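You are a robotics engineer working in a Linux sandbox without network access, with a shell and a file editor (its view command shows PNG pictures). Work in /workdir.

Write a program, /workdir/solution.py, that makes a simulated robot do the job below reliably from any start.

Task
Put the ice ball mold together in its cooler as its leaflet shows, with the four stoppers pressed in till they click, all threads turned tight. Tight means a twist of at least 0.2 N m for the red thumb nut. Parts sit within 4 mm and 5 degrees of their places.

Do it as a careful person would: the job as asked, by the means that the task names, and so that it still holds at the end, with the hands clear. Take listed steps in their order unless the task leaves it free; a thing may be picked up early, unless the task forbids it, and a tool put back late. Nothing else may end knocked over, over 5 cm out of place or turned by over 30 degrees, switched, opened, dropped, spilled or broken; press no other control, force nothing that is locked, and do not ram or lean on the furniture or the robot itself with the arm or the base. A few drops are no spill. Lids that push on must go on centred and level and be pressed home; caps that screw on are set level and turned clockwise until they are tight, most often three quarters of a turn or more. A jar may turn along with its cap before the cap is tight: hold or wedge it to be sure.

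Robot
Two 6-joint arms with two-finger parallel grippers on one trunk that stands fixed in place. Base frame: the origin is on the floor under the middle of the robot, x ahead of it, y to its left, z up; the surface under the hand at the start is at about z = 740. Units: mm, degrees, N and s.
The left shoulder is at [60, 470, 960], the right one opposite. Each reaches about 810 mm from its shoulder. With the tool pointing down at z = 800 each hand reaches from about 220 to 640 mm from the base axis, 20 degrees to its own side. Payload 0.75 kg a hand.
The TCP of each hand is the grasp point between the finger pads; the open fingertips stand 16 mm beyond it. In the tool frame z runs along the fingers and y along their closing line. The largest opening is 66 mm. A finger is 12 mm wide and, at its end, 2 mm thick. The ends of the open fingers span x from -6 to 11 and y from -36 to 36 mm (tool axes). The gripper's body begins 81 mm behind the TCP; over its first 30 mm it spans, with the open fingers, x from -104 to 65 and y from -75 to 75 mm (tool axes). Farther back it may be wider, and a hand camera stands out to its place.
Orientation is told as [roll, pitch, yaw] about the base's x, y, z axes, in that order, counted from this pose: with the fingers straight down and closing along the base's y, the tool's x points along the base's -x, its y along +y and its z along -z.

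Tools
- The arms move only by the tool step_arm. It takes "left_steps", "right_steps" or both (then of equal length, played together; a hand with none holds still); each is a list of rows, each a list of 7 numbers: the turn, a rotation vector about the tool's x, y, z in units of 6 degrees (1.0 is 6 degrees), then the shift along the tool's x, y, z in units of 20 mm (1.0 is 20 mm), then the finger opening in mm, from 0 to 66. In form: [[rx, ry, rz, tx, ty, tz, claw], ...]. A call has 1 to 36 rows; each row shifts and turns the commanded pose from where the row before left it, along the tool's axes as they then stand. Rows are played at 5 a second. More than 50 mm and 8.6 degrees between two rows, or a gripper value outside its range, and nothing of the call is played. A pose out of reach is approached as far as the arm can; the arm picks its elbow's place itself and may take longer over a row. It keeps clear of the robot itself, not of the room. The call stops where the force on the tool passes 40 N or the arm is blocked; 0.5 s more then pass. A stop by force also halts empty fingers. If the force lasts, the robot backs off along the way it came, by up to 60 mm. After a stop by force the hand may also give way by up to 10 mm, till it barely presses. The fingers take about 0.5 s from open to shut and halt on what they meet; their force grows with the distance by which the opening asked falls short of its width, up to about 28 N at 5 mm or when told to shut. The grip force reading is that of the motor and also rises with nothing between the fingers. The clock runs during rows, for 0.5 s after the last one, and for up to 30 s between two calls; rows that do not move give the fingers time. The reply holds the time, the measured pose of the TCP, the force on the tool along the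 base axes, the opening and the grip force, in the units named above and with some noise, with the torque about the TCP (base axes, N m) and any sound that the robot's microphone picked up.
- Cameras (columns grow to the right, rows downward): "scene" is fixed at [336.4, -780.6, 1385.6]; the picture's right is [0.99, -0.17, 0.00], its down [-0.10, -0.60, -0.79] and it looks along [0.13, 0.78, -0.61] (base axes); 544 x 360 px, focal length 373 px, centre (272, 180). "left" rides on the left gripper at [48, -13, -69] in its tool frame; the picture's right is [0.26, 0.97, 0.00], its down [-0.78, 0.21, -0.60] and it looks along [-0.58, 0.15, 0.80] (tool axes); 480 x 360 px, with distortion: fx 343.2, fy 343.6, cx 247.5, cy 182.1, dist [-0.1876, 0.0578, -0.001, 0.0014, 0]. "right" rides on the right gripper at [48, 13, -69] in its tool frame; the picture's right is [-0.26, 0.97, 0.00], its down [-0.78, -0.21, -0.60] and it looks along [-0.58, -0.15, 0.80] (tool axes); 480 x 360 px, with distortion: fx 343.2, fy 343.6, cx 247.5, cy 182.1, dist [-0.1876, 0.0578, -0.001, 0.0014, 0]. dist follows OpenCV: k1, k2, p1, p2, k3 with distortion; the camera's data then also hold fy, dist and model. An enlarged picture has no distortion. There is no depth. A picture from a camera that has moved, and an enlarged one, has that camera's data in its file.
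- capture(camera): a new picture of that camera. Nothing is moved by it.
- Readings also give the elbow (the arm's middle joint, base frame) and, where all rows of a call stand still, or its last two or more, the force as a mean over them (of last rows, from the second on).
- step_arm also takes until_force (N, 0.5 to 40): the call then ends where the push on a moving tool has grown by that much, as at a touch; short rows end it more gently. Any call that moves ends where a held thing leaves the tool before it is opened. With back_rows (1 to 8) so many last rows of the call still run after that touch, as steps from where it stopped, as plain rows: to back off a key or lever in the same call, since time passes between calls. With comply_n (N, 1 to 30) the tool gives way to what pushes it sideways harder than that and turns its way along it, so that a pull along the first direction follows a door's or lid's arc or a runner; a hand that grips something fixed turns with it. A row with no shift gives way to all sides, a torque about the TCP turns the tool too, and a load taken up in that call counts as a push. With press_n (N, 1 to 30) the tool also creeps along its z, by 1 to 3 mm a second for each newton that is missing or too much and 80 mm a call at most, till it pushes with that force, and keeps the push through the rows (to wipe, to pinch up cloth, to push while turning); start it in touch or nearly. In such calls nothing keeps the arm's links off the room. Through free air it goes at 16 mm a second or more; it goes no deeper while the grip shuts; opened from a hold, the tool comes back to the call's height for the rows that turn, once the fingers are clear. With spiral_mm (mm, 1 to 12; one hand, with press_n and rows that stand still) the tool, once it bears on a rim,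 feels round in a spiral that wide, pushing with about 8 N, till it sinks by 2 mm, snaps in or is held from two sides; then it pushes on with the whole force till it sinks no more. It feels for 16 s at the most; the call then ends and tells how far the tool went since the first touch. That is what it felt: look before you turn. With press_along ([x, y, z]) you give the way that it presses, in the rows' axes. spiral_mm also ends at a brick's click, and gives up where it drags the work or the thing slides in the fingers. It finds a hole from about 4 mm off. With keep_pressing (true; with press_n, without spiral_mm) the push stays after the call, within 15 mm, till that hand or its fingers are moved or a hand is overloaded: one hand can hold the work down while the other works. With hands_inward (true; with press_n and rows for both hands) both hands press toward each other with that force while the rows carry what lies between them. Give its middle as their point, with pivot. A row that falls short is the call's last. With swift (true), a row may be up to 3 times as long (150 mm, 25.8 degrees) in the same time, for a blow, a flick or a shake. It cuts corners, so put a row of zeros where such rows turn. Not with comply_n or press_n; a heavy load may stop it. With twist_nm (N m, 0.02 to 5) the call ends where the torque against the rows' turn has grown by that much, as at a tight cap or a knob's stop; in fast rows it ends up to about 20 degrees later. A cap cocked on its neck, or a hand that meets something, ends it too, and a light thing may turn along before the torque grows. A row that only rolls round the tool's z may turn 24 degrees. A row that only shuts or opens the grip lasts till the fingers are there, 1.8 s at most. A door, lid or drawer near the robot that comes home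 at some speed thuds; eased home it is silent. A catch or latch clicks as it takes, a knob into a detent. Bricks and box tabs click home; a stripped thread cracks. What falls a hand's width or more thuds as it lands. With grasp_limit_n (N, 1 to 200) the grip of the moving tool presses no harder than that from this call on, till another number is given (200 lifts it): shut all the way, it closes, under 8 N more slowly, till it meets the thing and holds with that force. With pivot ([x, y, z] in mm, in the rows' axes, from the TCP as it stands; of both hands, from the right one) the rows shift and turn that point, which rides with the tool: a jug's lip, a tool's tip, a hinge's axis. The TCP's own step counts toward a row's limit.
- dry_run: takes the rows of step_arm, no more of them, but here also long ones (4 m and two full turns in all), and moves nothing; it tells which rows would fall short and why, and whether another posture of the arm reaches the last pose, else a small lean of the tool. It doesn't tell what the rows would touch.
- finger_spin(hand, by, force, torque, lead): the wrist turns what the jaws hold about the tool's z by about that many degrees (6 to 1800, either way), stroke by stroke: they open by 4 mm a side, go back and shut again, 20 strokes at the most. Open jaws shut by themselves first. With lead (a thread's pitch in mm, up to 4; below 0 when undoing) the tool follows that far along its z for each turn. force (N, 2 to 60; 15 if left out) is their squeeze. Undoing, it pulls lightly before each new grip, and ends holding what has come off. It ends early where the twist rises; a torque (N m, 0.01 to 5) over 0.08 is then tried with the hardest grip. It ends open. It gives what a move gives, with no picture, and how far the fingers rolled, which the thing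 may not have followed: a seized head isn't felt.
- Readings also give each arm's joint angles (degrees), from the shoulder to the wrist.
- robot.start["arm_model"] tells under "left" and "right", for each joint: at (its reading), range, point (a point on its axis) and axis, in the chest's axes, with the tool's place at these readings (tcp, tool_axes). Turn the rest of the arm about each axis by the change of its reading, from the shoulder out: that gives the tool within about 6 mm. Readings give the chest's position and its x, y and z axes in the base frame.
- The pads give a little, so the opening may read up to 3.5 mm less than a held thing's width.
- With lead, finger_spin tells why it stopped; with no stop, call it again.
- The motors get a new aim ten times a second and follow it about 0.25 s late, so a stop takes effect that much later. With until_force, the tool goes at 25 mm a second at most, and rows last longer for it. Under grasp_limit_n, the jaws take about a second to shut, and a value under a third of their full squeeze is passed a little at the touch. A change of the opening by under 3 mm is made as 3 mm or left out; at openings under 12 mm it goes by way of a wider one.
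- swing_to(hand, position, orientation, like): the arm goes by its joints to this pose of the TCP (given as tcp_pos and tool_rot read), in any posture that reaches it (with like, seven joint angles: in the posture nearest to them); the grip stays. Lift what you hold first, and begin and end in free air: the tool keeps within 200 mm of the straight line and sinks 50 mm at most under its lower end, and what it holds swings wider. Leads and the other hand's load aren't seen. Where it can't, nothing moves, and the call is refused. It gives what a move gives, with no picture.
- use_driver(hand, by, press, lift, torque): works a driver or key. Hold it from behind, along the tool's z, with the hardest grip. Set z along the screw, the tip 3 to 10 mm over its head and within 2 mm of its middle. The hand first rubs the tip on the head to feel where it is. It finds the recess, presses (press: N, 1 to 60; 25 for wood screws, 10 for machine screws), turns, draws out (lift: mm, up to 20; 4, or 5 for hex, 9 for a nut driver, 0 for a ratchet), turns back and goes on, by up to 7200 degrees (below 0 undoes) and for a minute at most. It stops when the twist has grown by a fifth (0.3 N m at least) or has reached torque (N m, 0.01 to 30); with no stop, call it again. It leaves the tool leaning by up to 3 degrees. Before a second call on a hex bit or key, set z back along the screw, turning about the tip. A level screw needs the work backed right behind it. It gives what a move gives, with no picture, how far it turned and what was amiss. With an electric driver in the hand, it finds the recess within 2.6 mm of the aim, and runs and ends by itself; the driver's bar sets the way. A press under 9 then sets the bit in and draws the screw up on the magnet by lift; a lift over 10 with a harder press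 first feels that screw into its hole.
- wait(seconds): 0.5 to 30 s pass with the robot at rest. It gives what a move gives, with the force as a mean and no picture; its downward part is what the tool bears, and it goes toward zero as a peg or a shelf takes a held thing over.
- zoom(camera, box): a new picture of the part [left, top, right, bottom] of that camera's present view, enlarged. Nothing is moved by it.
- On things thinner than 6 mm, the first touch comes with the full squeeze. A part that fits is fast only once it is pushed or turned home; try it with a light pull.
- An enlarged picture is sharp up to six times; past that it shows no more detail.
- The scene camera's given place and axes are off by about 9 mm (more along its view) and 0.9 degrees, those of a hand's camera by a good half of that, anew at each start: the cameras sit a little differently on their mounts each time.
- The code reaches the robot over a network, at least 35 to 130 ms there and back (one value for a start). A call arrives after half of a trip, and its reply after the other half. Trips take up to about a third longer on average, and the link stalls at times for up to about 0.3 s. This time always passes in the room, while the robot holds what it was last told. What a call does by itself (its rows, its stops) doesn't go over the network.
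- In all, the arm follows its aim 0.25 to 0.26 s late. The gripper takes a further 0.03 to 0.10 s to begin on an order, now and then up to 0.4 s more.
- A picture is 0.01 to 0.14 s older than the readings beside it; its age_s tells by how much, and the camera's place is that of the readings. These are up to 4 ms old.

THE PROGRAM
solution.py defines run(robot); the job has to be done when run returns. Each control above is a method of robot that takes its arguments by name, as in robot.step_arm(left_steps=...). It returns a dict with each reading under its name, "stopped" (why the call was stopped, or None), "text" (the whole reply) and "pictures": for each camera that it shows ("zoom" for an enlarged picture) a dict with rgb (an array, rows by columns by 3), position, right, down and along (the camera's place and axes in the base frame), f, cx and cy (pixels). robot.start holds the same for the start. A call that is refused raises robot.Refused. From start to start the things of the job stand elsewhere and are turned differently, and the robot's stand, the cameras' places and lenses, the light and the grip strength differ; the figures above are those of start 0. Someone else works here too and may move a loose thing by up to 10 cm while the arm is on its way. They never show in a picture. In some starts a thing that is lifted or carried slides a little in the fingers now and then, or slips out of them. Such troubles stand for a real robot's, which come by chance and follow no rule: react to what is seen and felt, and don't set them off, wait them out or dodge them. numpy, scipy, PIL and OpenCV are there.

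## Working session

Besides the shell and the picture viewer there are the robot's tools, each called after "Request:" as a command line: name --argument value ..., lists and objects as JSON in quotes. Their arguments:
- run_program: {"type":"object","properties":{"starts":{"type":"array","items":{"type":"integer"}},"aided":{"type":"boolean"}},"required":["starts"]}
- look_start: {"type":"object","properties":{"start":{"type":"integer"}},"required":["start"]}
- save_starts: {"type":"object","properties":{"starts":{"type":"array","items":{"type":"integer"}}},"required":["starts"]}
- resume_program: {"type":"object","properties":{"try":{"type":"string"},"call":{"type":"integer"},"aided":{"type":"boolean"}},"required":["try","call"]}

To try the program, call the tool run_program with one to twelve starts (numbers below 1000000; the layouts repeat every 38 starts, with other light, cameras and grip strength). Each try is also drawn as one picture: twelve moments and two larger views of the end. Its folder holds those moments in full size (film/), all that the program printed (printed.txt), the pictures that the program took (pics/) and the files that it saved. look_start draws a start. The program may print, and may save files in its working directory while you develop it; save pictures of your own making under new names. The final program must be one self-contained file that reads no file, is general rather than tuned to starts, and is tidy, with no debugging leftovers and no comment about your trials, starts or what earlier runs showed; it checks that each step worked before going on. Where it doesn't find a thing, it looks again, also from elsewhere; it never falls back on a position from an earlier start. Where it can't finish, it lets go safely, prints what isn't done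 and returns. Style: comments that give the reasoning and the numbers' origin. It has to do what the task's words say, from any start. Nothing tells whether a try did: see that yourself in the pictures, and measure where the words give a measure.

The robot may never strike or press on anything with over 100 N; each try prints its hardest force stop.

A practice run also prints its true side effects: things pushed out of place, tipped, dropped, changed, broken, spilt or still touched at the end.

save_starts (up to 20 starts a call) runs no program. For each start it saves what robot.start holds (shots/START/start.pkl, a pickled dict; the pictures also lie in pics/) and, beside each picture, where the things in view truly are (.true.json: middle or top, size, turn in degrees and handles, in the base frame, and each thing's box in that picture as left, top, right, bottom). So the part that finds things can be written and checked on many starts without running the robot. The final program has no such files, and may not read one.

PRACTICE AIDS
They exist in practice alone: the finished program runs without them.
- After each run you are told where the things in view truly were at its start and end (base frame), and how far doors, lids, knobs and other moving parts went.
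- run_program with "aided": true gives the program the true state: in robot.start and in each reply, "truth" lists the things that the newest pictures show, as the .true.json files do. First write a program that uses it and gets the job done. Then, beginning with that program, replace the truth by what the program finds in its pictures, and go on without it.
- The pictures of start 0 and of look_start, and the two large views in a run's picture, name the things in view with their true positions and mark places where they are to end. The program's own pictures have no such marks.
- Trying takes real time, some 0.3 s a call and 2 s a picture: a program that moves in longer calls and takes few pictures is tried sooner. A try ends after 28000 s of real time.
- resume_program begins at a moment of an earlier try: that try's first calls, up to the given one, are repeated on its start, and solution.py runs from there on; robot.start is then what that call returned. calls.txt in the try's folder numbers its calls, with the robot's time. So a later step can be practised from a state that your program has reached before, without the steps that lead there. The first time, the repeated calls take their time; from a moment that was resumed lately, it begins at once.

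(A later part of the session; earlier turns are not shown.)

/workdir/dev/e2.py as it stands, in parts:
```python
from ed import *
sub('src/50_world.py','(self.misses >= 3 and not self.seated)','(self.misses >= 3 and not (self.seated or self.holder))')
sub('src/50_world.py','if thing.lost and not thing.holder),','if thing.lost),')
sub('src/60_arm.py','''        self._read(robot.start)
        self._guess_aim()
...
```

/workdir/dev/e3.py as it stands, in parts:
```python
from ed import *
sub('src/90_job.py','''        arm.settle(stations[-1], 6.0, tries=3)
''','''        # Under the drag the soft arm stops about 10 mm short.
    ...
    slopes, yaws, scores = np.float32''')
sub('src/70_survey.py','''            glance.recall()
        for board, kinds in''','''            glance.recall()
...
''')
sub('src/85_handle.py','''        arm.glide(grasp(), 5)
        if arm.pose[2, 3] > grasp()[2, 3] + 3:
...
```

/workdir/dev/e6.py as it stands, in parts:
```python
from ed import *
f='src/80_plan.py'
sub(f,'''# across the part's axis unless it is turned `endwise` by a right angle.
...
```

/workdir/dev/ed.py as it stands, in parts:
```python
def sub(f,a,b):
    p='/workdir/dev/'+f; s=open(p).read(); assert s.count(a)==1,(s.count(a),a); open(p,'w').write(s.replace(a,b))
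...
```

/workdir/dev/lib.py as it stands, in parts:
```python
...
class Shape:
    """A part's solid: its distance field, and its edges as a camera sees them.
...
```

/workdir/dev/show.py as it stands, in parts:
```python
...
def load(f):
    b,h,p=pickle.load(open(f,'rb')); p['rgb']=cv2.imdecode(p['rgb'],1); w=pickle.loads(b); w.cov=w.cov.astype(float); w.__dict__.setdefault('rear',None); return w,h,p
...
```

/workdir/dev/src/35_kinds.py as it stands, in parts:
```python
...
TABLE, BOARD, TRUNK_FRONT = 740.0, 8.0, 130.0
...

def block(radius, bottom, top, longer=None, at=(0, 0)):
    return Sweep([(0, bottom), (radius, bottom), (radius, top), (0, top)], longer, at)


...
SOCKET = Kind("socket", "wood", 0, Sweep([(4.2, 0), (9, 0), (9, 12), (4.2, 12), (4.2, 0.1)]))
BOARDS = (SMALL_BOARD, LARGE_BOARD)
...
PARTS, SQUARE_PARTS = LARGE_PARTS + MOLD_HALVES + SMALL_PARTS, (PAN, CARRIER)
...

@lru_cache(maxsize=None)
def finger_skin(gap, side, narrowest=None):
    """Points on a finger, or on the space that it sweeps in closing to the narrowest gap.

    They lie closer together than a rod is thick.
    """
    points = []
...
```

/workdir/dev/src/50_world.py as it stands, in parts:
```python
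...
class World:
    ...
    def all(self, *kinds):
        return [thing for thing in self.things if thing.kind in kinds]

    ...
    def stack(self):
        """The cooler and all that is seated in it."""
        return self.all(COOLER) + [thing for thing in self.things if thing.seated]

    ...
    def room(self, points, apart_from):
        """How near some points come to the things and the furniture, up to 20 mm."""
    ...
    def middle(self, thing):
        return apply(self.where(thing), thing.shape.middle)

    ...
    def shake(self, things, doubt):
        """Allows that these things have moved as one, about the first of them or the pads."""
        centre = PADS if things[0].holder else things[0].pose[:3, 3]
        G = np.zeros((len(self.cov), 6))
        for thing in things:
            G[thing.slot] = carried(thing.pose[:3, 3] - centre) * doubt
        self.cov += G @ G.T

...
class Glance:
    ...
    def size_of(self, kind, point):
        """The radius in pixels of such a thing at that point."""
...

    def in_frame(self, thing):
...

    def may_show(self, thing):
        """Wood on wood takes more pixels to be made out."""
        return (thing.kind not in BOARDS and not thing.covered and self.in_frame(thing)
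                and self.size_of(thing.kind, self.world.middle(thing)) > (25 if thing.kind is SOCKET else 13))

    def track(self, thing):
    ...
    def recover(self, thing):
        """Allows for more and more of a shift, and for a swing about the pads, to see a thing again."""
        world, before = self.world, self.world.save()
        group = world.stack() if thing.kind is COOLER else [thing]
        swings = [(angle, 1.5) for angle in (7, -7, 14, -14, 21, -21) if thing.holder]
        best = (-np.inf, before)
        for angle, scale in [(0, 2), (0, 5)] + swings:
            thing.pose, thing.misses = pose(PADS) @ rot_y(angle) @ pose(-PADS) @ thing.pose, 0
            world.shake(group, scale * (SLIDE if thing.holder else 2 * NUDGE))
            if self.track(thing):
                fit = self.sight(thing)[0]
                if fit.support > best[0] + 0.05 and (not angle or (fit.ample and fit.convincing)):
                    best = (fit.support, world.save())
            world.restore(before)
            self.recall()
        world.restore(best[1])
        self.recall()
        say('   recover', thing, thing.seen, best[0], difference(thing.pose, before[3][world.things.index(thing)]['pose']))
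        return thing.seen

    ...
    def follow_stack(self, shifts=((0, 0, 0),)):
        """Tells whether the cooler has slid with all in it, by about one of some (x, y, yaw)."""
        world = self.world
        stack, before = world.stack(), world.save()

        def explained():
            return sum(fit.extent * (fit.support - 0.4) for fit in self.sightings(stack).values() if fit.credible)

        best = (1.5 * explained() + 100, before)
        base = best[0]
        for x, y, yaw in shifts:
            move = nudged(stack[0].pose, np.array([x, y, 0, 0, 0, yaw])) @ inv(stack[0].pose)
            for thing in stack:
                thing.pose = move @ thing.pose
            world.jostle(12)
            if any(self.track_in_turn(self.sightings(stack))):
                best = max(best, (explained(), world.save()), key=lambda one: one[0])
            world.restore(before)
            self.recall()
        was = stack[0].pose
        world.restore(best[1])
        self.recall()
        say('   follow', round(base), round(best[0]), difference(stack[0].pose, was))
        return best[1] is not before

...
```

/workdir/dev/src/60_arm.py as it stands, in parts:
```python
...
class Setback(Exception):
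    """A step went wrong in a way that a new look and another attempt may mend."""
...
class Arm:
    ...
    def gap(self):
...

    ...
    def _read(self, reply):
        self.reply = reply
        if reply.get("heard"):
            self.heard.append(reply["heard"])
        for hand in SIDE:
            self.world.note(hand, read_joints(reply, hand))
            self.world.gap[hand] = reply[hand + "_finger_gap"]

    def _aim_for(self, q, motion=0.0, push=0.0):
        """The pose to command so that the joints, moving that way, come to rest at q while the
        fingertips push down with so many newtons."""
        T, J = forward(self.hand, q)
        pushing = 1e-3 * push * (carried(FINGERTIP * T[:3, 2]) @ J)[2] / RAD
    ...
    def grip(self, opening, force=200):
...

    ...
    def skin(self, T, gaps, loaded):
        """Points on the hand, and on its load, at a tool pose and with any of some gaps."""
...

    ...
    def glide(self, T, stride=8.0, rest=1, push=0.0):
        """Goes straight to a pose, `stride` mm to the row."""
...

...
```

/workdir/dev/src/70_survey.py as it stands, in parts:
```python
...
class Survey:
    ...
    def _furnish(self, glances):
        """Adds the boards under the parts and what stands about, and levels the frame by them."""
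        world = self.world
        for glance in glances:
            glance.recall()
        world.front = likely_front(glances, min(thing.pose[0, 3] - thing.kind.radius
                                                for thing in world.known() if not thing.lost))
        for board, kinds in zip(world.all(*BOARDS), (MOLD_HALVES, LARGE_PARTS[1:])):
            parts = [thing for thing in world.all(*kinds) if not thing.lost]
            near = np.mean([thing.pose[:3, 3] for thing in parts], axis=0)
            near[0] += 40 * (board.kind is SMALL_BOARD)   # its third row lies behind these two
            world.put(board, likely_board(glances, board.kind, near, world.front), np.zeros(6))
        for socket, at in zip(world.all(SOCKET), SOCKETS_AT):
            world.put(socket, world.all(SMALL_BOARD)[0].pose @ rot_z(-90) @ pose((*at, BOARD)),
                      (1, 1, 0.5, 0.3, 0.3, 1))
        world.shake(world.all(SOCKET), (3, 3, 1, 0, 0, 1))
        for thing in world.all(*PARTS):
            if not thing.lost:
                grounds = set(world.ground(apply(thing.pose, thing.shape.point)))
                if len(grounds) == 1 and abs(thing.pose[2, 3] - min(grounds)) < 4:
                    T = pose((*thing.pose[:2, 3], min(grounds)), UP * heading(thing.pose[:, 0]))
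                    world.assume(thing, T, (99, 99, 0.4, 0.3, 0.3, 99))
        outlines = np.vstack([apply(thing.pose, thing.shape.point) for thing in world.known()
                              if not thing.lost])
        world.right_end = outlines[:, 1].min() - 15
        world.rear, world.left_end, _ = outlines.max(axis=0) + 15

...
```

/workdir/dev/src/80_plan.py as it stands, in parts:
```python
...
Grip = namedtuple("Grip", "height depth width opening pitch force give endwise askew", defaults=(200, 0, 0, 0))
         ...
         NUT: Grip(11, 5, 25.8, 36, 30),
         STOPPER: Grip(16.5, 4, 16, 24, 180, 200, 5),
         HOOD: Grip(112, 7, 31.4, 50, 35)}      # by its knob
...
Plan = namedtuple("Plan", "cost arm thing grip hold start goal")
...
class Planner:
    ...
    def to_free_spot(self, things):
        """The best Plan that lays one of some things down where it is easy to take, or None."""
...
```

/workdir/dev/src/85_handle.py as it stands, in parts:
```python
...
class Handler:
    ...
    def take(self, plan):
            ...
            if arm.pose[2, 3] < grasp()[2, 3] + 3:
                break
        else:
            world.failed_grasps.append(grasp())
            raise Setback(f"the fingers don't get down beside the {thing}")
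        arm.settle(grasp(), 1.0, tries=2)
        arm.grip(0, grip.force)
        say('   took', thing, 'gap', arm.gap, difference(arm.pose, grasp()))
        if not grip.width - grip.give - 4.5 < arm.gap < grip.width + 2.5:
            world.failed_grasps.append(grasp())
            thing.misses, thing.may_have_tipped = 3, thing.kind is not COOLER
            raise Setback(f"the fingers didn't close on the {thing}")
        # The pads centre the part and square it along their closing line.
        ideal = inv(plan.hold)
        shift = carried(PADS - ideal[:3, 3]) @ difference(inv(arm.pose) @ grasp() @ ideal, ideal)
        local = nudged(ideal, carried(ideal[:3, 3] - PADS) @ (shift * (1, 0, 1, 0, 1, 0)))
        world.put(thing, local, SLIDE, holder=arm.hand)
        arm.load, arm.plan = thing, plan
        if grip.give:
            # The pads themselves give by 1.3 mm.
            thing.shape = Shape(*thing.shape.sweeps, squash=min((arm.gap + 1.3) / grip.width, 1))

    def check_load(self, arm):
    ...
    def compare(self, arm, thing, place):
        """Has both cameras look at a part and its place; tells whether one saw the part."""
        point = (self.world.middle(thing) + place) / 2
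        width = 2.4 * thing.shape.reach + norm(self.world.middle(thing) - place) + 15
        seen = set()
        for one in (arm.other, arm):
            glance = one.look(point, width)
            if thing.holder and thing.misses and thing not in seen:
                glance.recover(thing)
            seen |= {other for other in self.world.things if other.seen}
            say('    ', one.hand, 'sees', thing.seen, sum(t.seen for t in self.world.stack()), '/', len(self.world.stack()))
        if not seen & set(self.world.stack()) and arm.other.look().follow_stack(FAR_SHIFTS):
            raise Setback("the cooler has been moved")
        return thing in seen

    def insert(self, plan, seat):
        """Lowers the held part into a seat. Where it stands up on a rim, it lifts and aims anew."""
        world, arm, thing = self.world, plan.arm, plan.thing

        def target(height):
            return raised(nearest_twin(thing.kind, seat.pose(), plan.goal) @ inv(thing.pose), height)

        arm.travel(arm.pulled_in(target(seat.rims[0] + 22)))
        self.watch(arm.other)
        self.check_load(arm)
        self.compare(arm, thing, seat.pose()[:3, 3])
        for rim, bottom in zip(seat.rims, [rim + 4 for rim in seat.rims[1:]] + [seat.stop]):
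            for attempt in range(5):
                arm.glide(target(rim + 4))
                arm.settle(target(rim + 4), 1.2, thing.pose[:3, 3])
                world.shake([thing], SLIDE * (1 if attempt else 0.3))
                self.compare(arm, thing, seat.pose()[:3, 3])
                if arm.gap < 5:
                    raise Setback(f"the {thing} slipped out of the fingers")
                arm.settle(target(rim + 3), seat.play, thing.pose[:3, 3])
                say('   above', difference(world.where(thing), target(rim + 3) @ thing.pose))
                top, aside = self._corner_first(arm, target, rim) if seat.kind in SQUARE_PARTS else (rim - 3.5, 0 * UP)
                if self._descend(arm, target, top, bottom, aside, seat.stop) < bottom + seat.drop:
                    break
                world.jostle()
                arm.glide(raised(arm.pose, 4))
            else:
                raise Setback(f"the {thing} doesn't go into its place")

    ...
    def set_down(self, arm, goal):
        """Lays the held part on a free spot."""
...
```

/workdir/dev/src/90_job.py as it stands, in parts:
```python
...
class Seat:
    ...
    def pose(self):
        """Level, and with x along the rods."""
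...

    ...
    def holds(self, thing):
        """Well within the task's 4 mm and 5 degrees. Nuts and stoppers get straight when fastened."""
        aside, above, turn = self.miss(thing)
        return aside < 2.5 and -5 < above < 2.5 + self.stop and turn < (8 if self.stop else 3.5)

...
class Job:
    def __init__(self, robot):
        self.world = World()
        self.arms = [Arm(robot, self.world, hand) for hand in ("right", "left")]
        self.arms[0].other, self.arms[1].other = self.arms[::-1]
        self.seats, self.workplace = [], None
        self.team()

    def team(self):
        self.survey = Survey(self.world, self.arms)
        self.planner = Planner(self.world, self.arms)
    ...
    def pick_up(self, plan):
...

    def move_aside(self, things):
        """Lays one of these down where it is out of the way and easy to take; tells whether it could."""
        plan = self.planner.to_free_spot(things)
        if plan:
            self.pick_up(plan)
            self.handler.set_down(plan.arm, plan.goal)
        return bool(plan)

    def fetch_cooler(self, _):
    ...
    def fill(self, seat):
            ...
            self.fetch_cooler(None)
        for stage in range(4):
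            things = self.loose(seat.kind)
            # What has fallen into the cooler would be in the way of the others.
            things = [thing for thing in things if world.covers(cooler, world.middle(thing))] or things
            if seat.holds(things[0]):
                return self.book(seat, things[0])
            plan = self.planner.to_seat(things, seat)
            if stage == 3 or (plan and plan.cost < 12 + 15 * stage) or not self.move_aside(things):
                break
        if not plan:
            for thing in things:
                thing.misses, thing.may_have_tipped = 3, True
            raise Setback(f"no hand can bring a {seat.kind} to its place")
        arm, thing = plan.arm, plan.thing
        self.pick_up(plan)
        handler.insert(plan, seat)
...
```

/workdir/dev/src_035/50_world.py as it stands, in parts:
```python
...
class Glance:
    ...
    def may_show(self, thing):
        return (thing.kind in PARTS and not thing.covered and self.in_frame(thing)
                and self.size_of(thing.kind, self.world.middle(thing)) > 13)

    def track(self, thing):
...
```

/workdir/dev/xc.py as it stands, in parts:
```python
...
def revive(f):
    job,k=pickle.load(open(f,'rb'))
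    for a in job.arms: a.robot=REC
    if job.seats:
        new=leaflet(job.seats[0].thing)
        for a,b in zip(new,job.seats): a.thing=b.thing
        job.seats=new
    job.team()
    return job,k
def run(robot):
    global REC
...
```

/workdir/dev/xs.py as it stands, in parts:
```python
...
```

View /workdir/dev/v/a.png

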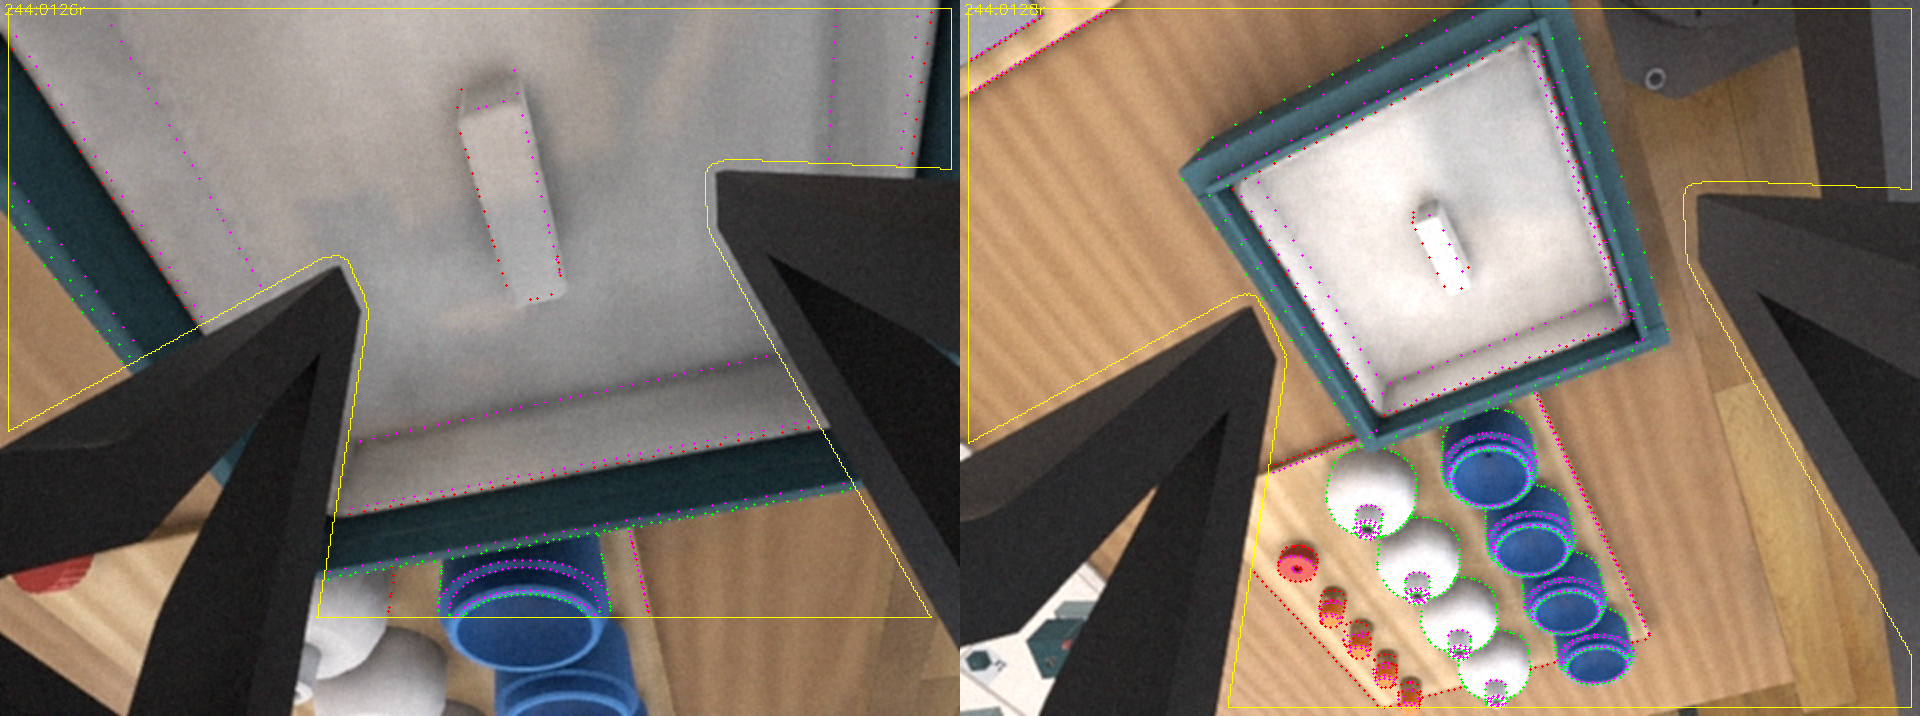

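```bash
cd /workdir/dev; export OMP_NUM_THREADS=1 OPENBLAS_NUM_THREADS=1; rm -rf src_037; cp -r src src_037
cat > e1.py <<'E'
from ed import *
# sockets
sub('src/50_world.py','''        """Wood on wood takes more pixels to be made out."""
        return (thing.kind not in BOARDS and not thing.covered and self.in_frame(thing)
                and self.size_of(thing.kind, self.world.middle(thing)) > (25 if thing.kind is SOCKET else 13))
''','''        return (thing.kind in PARTS and not thing.covered and self.in_frame(thing)
                and self.size_of(thing.kind, self.world.middle(thing)) > 13)
''')
sub('src/70_survey.py','''pose((*at, BOARD)),
                      (1, 1, 0.5, 0.3, 0.3, 1))
        world.shake(world.all(SOCKET), (3, 3, 1, 0, 0, 1))
''','''pose((*at, BOARD)), np.zeros(6))
''')
sub('src/80_plan.py',"STOPPER: Grip(16.5, 4, 16, 24, 180, 200, 5),","STOPPER: Grip(18, 4, 16, 24, 180, 200, 5),   # high enough to stay off its socket")
# squash
sub('src/35_kinds.py','''def block(radius, bottom''','''@lru_cache(maxsize=None)
def squashed(kind, share):
    return Shape(*kind.shape.sweeps, squash=share)


def block(radius, bottom''')
sub('src/85_handle.py','''        if grip.give:
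            # The pads themselves give by 1.3 mm.
            thing.shape = Shape(*thing.shape.sweeps, squash=min((arm.gap + 1.3) / grip.width, 1))
''','')
sub('src/60_arm.py','''            self.world.gap[hand] = reply[hand + "_finger_gap"]
''','''            self.world.gap[hand] = reply[hand + "_finger_gap"]
        if self.load and self.plan.grip.give:
            # A soft part goes on giving for some seconds. The pads themselves give by 1.3 mm.
            share = np.clip((self.gap + 1.3) / self.plan.grip.width, 0.6, 1)
            self.load.shape = squashed(self.load.kind, round(share, 2))
''')
sub('src/85_handle.py',"if not grip.width - grip.give - 4.5 < arm.gap < grip.width + 2.5:","if not -grip.give - 4.5 < arm.gap - grip.width < (-0.5 if grip.give else 2.5):")
sub('src/50_world.py',"        best = (-np.inf, before)\n        for angle, scale","        best = (0.65, before)\n        for angle, scale")
sub('src/85_handle.py',"        if not seen & set(self.world.stack()) and","        if not (seen - {thing}) & set(self.world.stack()) and")
sub('src/85_handle.py','''            for attempt in range(5):
                arm.glide(target(rim + 4))
''','''            for attempt in range(5):
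                if world.room(arm.skin(target(seat.stop), [arm.gap], False), (thing,)) < -3:
                    raise Setback(f"the {thing} has shifted too far in the fingers")
                arm.glide(target(rim + 4))
''')
sub('src/90_job.py',"return aside < 2.5 and","return aside < 2 + self.play and")
sub('src/90_job.py','''    def move_aside(self, things):
        """Lays one of these down where it is out of the way and easy to take; tells whether it could."""
        plan = self.planner.to_free_spot(things)
        if plan:
            self.pick_up(plan)
            self.handler.set_down(plan.arm, plan.goal)
        return bool(plan)
''','''    def move_aside(self, things, rival=None):
        """Lays one of these down where it is out of the way and easy to take, unless that is no
        easier than a rival Plan. Tells whether it did."""
        plan = self.planner.to_free_spot(things)
        if not plan or (rival and rival.cost <= plan.cost):
            return False
        self.pick_up(plan)
        self.handler.set_down(plan.arm, plan.goal)
        return True
''')
sub('src/90_job.py',"or not self.move_aside(things):","or not self.move_aside(things, plan):")
sub('src/90_job.py','''        self.seats, self.workplace = [], None
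        self.team()

    def team(self):
''','''        self.seats, self.workplace = [], None
''')
sub('xc.py',"    job.team()\n","")
sub('src/50_world.py',"        base = best[0]\n","        base = best[0]  # dev\n")
sub('src/50_world.py',"        was = stack[0].pose\n","        was = stack[0].pose  # dev\n")
E
python3 e1.py; sh build.sh xc.py; grep -n "team" *.py | grep -v "^lib\|^e[0-9]"; cat dry.py; grep "plan stopper" ../runs/035_start*/log.txt | sed 's/.*start//;s/\/log.txt:.*stopper//' | awk '{printf "%s %s; ",$1,$3}'
```

```text
x7.py:9:    job.seats=new; job.team()
x8.py:11:    job.team()
xs.py:11:    job.team()
# dry.py LAYOUTS [seed=] [v=1] [mess=1]: the whole job with perfect arms and eyes, to try the planner
import sys,glob,json; import lib; from lib import *
opt=dict(a.split('=') for a in sys.argv if '=' in a); A=[int(a) for a in sys.argv[1:] if '=' not in a] or range(38)
class R:
    Refused=KeyError
    def __init__(s,n): s.start=pickle.load(open(f'/workdir/shots/{n}/start.pkl','rb'))
notes=[]
def play(s,path,rest=0,push=0,**o):
    for q in path:
        s.world.joints[s.hand]=q; T=s.pose
        if (q<JOINT_LOW).any() or (q>JOINT_HIGH).any() or q[4]<8: notes.append('%s:JOINT%s'%(STEP,q.round()))
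        if s.stretch(T)>601: notes.append('%s:FAR'%STEP)
        if s.load: 
            r=s.world.room(s.skin(T,[s.gap],False),(s.load,))
            if r<-.5: notes.append('%s:touch%.0f'%(STEP,r)); _say('TOUCH',r,[f.name for f in traceback.extract_stack()][-5:],T[:3,3],q,s.skin(T,[s.gap],False).min(0),s.skin(T,[s.gap],False).max(0),[t for t in s.world.known() if t is not s.load and t.shape.distance(apply(inv(t.pose),s.skin(T,[s.gap],False))).min()<0])
    if s.opening>0: s.world.gap[s.hand]=s.opening
Arm.play=play; Arm.roll=lambda s,a:None; Arm._fix_aim=lambda s,q:setattr(s,'aim_known',True); Arm.twist=.4
def grip(s,o,f=200): s.opening=float(o); s.world.gap[s.hand]=o or WIDTH
Arm.grip=grip
def look(s,at=None,width=None):
    for t in s.world.things: t.seen=True
Arm.look=look
_take=Handler.take
def take(s,plan):
    global WIDTH; WIDTH=plan.grip.width-plan.grip.give*.8; costs.append('%s%s%.0f'%(plan.thing.kind.name.split()[-1][:3],'^' if plan.goal[2,3]<775 and plan.thing.kind is not PAN else '',plan.cost)+('R' if plan.arm.hand=='right' and plan.thing.kind not in LARGE_PARTS[1:] else '')); _take(s,plan)
Handler.take=take
def height_of(s,arm,seat):
    seat.thing.pose=raised(seat.thing.pose,-seat.miss(seat.thing)[1]*.7); return seat.miss(seat.thing)[1]
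Fastener.height_of=height_of
def find(s,kinds,near):
    for t in s.world.things: t.misses=0
Survey.find=find
_say=lib.say
def say(*a):
    if a[0]=='SETBACK': notes.append('%s:%s'%(STEP,a[1]))
    if 'cooler at' in a[0]: costs.append('@%d,%d(%+d)'%(*a[1][:2],a[1][0]-85-a[-1]))
    if a[0] in('plan','SETBACK'): _say(*a)
lib.say=say
def build(n,rng):
    job=Job(R(n)); w=job.world; T={}
    for f in glob.glob(f'/workdir/shots/{n}/pics/*.true.json'):
        for t in json.load(open(f))['things']: T[(t['name'],tuple(t['centre']))]=t
    K={'mold cooler':COOLER,'water pan':PAN,'mold carrier':CARRIER,'blue mold cup':CUP,'white mold dome':DOME,'clamp plate':PLATE,'cooler hood':HOOD,'orange stopper':STOPPER,'red thumb nut':NUT}
    for (nm,c),t in T.items():
        if nm in K:
            k=K[nm]; th=next(x for x in w.all(k) if x.pose is None); tilt=t['tilt']
            w.put(th,pose(c)@rot_z(t['yaw'] if tilt<45 else rng.uniform(0,360))@rot_y(tilt)@pose(-k.shape.middle),np.ones(6)*.5)
            if tilt==0 and k is not STOPPER: th.pose[2,3]=t['foot_top_z'][0]
    P=np.array([t.pose[:3,3] for t in w.all(CUP,DOME)]); best=(-1,)
    G=np.array([(x,y,0) for x in(-80,0) for y in(-100.5,-33.5,33.5,100.5)])
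    for p,g,yaw in product(P,G,np.arange(-6,6.1,.5)):
        B=pose((*p[:2],740))@rot_z(yaw)@pose(-g); d=norm(apply(B,G)[:,None,:2]-P[:,:2],axis=2); sc=np.exp(-d[:4,:4].min(0)/3).sum()+np.exp(-d[4:,4:].min(0)/3).sum()+.01*np.exp(-d.min(0)/30).sum(); best=max(best,(sc,B),key=lambda a:a[0])
    B=best[1]; w.put(w.all(SMALL_BOARD)[0],B@rot_z(90),np.zeros(6))
    for s,at in zip(w.all(SOCKET),SOCKETS_AT): w.put(s,B@pose((*at,8)),np.zeros(6))
    w.front=min((243,293,343),key=lambda e:abs(e+205-B[0,3])); yo=min(range(-100,151,50),key=lambda y:abs(289+y-B[1,3]))
    w.put(w.all(LARGE_BOARD)[0],pose((w.front+212,yo-268,740))@rot_z(90),np.zeros(6))
    for th,at in zip(w.all(NUT),((80,-62,8),(80,-105,8))):
        if th.pose is None: w.put(th,B@pose(at),np.ones(6)*.5)
    for th in w.all(STOPPER):
        if th.pose is None: w.put(th,B@pose((80,-15,10)),np.ones(6)*.5)
    o=np.vstack([apply(t.pose,t.shape.point) for t in w.known() if t.kind not in SMALL_PARTS]); (_,w.right_end,_),(w.rear,w.left_end,_)=o.min(0)-15,o.max(0)+15
    for th in w.all(STOPPER):
        if lean_of(th.pose)>45:
            m=w.middle(th); U0=th.pose; tr=[pose(m)@rot_z(a)@pose(-m)@U0 for a in rng.uniform(0,360,40)]
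            th.pose=max(tr,key=lambda U:min(w.room_from_things(apply(U,th.shape.point[::3])+UP*.3,[th],5),0))
    if opt.get('mess'):
        for th in rng.choice(w.all(*PARTS[1:]),int(opt['mess']),replace=False):
            for k in range(60):
                a=rng.uniform(0,6.3); p=th.pose[:3,3]+rng.uniform(30,100)*np.array([np.cos(a),np.sin(a),0]); p[2]=w.ground(p); tilt,h=th.kind.rests[0]
                U=pose(p+UP*h)@rot_z(rng.uniform(0,360) if tilt else heading(th.pose[:,0])+rng.uniform(-30,30))@rot_y(tilt); pts=apply(U,th.shape.point[::5])
                if pts[:,0].min()>w.front+5 and w.room(pts+UP*4,[th])>3 and all(w.ground(q)==p[2] for q in pts[::20]) and not any(w.covers(x,p) for x in w.all(*PARTS) if x is not th): th.pose=U; costs.append('[%s %d,%d]'%(th,*p[:2])); break
    job.seats=leaflet(w.all(COOLER)[0]); return job
def forward_to(job,k):
    w=job.world; way=job.planner.way_between(w.all(*BOARDS))[1]; c=w.all(COOLER)[0]; c.pose=job.workplace=nearest_twin(COOLER,way[-1],rot_z(90))
    for s in job.seats[1:k]:
        t=next(t for t in w.all(s.kind) if not t.seated); t.pose=s.pose(); job.book(s,t)
    for a in job.arms: a.world.joints[a.hand]=inverse(a.hand,tool_pose((330, 480 * SIDE[a.hand], TABLE + 280), 0))
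if __name__=='__main__':
  for n in A:
    costs=[]; notes.clear(); job=build(n,np.random.default_rng(n+100*int(opt.get('seed',0)))); t0=time.time(); slow=0; STEP=0
    for a in job.arms: a.world.joints[a.hand]=inverse(a.hand,tool_pose((330, 480 * SIDE[a.hand], TABLE + 280), 0))
    try:
        if opt.get('st'): forward_to(job,14)
        for STEP,(name,action,subject) in enumerate(job.steps()):
          if not opt.get('st') or 'setting a stopper' in name: t1=time.time(); job.attempt(action,subject,3); slow=max(slow,time.time()-t1)
    except Setback as e: notes.append('FAILED')
    print(n,' '.join(c for c in costs if c[-1] not in '012' or c[-2].isdigit() or '^' in c),'|',' '.join(dict.fromkeys(notes))[:400],'| %.0f %.0fs'%(slow,time.time()-t0),flush=True)
155 11.7; 155 8.2; 155 8.6; 155 14.0; 155 7.3; 155 17.0; 155 7.5; 156 3.1; 156 2.2; 156 8.3; 156 7.7; 156 9.1; 156 7.7; 159 1.7; 159 7.6; 159 7.2; 159 8.2; 159 7.4; 159 11.0; 159 6.9; 164 7.5; 164 7.8; 164 7.2; 164 7.8; 164 7.0; 164 10.9; 164 6.7; 165 1.7; 165 1.8; 165 9.6; 165 8.1; 165 7.1; 167 3.9; 167 2.6; 167 9.0; 167 7.5; 167 9.6; 167 7.8; 171 9.6; 171 7.2; 171 7.4; 171 8.0; 171 6.9; 171 10.0; 171 9.4; 171 6.5; 173 2.0; 173 7.5; 173 7.6; 173 7.7; 173 7.6; 173 8.4; 173 7.1; 175 2.5; 175 1.8; 175 0.9; 175 8.0; 175 7.6; 175 24.8; 175 7.4; 175 1.0; 178 1.3; 178 1.3; 178 1.3; 178 1.3; 188 2.6; 188 1.9; 188 1.6; 188 8.6; 188 7.8; 
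```

```bash
cd /workdir/dev; export OMP_NUM_THREADS=1 OPENBLAS_NUM_THREADS=1
python3 - <<'E'
from ed import *
sub('src/90_job.py','''unless that is no
        easier than a rival Plan.''','''unless that is much
        harder than a rival Plan.''')
sub('src/90_job.py',"rival.cost <= plan.cost","plan.cost > rival.cost + 5")
E
sed -i '/job.team()/d' xs.py; sh build.sh xc.py
(timeout 570 python3 dry.py $(seq 0 2 37) st=1 > /tmp/a 2>&1 & timeout 570 python3 dry.py $(seq 1 2 37) st=1 > /tmp/b 2>&1; wait); sort -n /tmp/a /tmp/b
```

```text
0 sto^11 sto7 sto^13 sto6 |  | 4 10s
1  |  | 2 5s
2 sto3 sto8 sto^8 sto7 sto^8 sto7 |  | 3 8s
3 sto4 sto9 sto^9 sto7 sto^10 sto7 |  | 3 7s
4 sto3 sto7 sto^9 sto7 |  | 2 5s
5 sto^8 sto6 sto^8 sto6 sto^10 sto6 |  | 5 12s
6 sto^8 sto6 |  | 2 6s
7 sto^7 sto6 sto^12 sto6 |  | 3 8s
8 sto3 |  | 2 6s
9 sto^8 sto7 sto^11 sto7 |  | 3 8s
10 sto6 |  | 2 5s
11  |  | 2 5s
12 sto^8 sto7 sto^8 sto6 sto^12 sto6 |  | 6 13s
13 sto8 sto8 |  | 2 6s
14 sto10 sto^8 sto6 |  | 2 6s
15 sto4 sto3 sto^9 sto7 |  | 2 6s
16  |  | 2 6s
17 sto7 sto^8 sto7 sto^29 sto7 |  | 4 8s
18 sto^7 sto5 |  | 2 6s
19 sto^8 sto7 sto^8 sto7 sto^9 sto6 |  | 5 12s
20 sto^9 sto7 |  | 2 6s
21 sto10 sto^8 sto6 |  | 3 7s
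22 sto^8 sto7 sto^11 sto7 |  | 4 9s
23 sto8 sto^12 sto7 |  | 3 6s
24 sto^9 sto6 sto^9 sto6 |  | 4 9s
25 sto9 sto^7 sto6 sto^8 sto6 |  | 4 9s
26  |  | 2 5s
27 sto7 sto^8 sto6 |  | 2 5s
28 sto3 sto^8 sto7 sto^9 sto7 sto^11 sto7 |  | 5 11s
29 sto9 sto^8 sto6 |  | 2 5s
30 sto^8 sto7 sto^9 sto6 |  | 3 7s
31 sto^9 sto6 |  | 2 6s
32 sto^7 sto6 |  | 2 7s
33 sto4 sto3 sto^9 sto7 |  | 2 5s
34  |  | 2 6s
35 sto^12 sto7 |  | 2 6s
36 sto3 sto^20 sto7 |  | 2 6s
37 sto3 sto11 sto^9 sto7 sto^12 sto7 |  | 3 7s
```

```bash
cd /workdir/dev; cat > final.py <<'E'
# writes the self-contained program to the given path, and lists names that are defined but never used
import glob,re,ast,sys,collections
s=''.join(open(f).read() for f in sorted(glob.glob('/workdir/dev/src/*.py')))
s=''.join(l for l in s.splitlines(True) if not re.match(r'\s*say\(',l) and not l.rstrip().endswith('# dev'))
s=re.sub(r'\n+(# -{70,}\n# \w)',r'\n\n\n\1',s).rstrip()+'\n'
t=ast.parse(s); open(sys.argv[1],'w').write(s)
used=collections.Counter()
for n in ast.walk(t):
    if isinstance(n,ast.Name) and isinstance(n.ctx,ast.Load): used[n.id]+=1
    if isinstance(n,ast.Attribute) and isinstance(n.ctx,ast.Load): used[n.attr]+=1
for n in ast.walk(t):
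    name=n.name if isinstance(n,(ast.FunctionDef,ast.ClassDef)) else n.id if isinstance(n,ast.Name) else n.attr if isinstance(n,ast.Attribute) else (n.asname or n.name) if isinstance(n,ast.alias) else None
    if name and not used[name] and not name.startswith('__') and name not in('_','run'): print('unused',name,getattr(n,'lineno',0))
    if isinstance(n,ast.FunctionDef):
        L={x.id for x in ast.walk(n) if isinstance(x,ast.Name) and isinstance(x.ctx,ast.Load)}
        for v in {x.id for x in ast.walk(n) if isinstance(x,ast.Name)}|{a.arg for a in n.args.args}:
            if v not in L and v!='_': print('unused local',v,'in',n.name)
L=s.splitlines(); print(len(L),'lines; over 110:',sum(len(l)>110 for l in L),'over 100:',sum(len(l)>100 for l in L),'longest',max(map(len,L)),'say' in used)
E
python3 final.py /tmp/final.py
```

```text
unused local eye in facing
unused local self in hides
unused local eye in hides
unused local count in strays
unused local self in _tell_way_round
unused local world in locate
unused local self in _descend
2605 lines; over 110: 10 over 100: 97 longest 119 False
```

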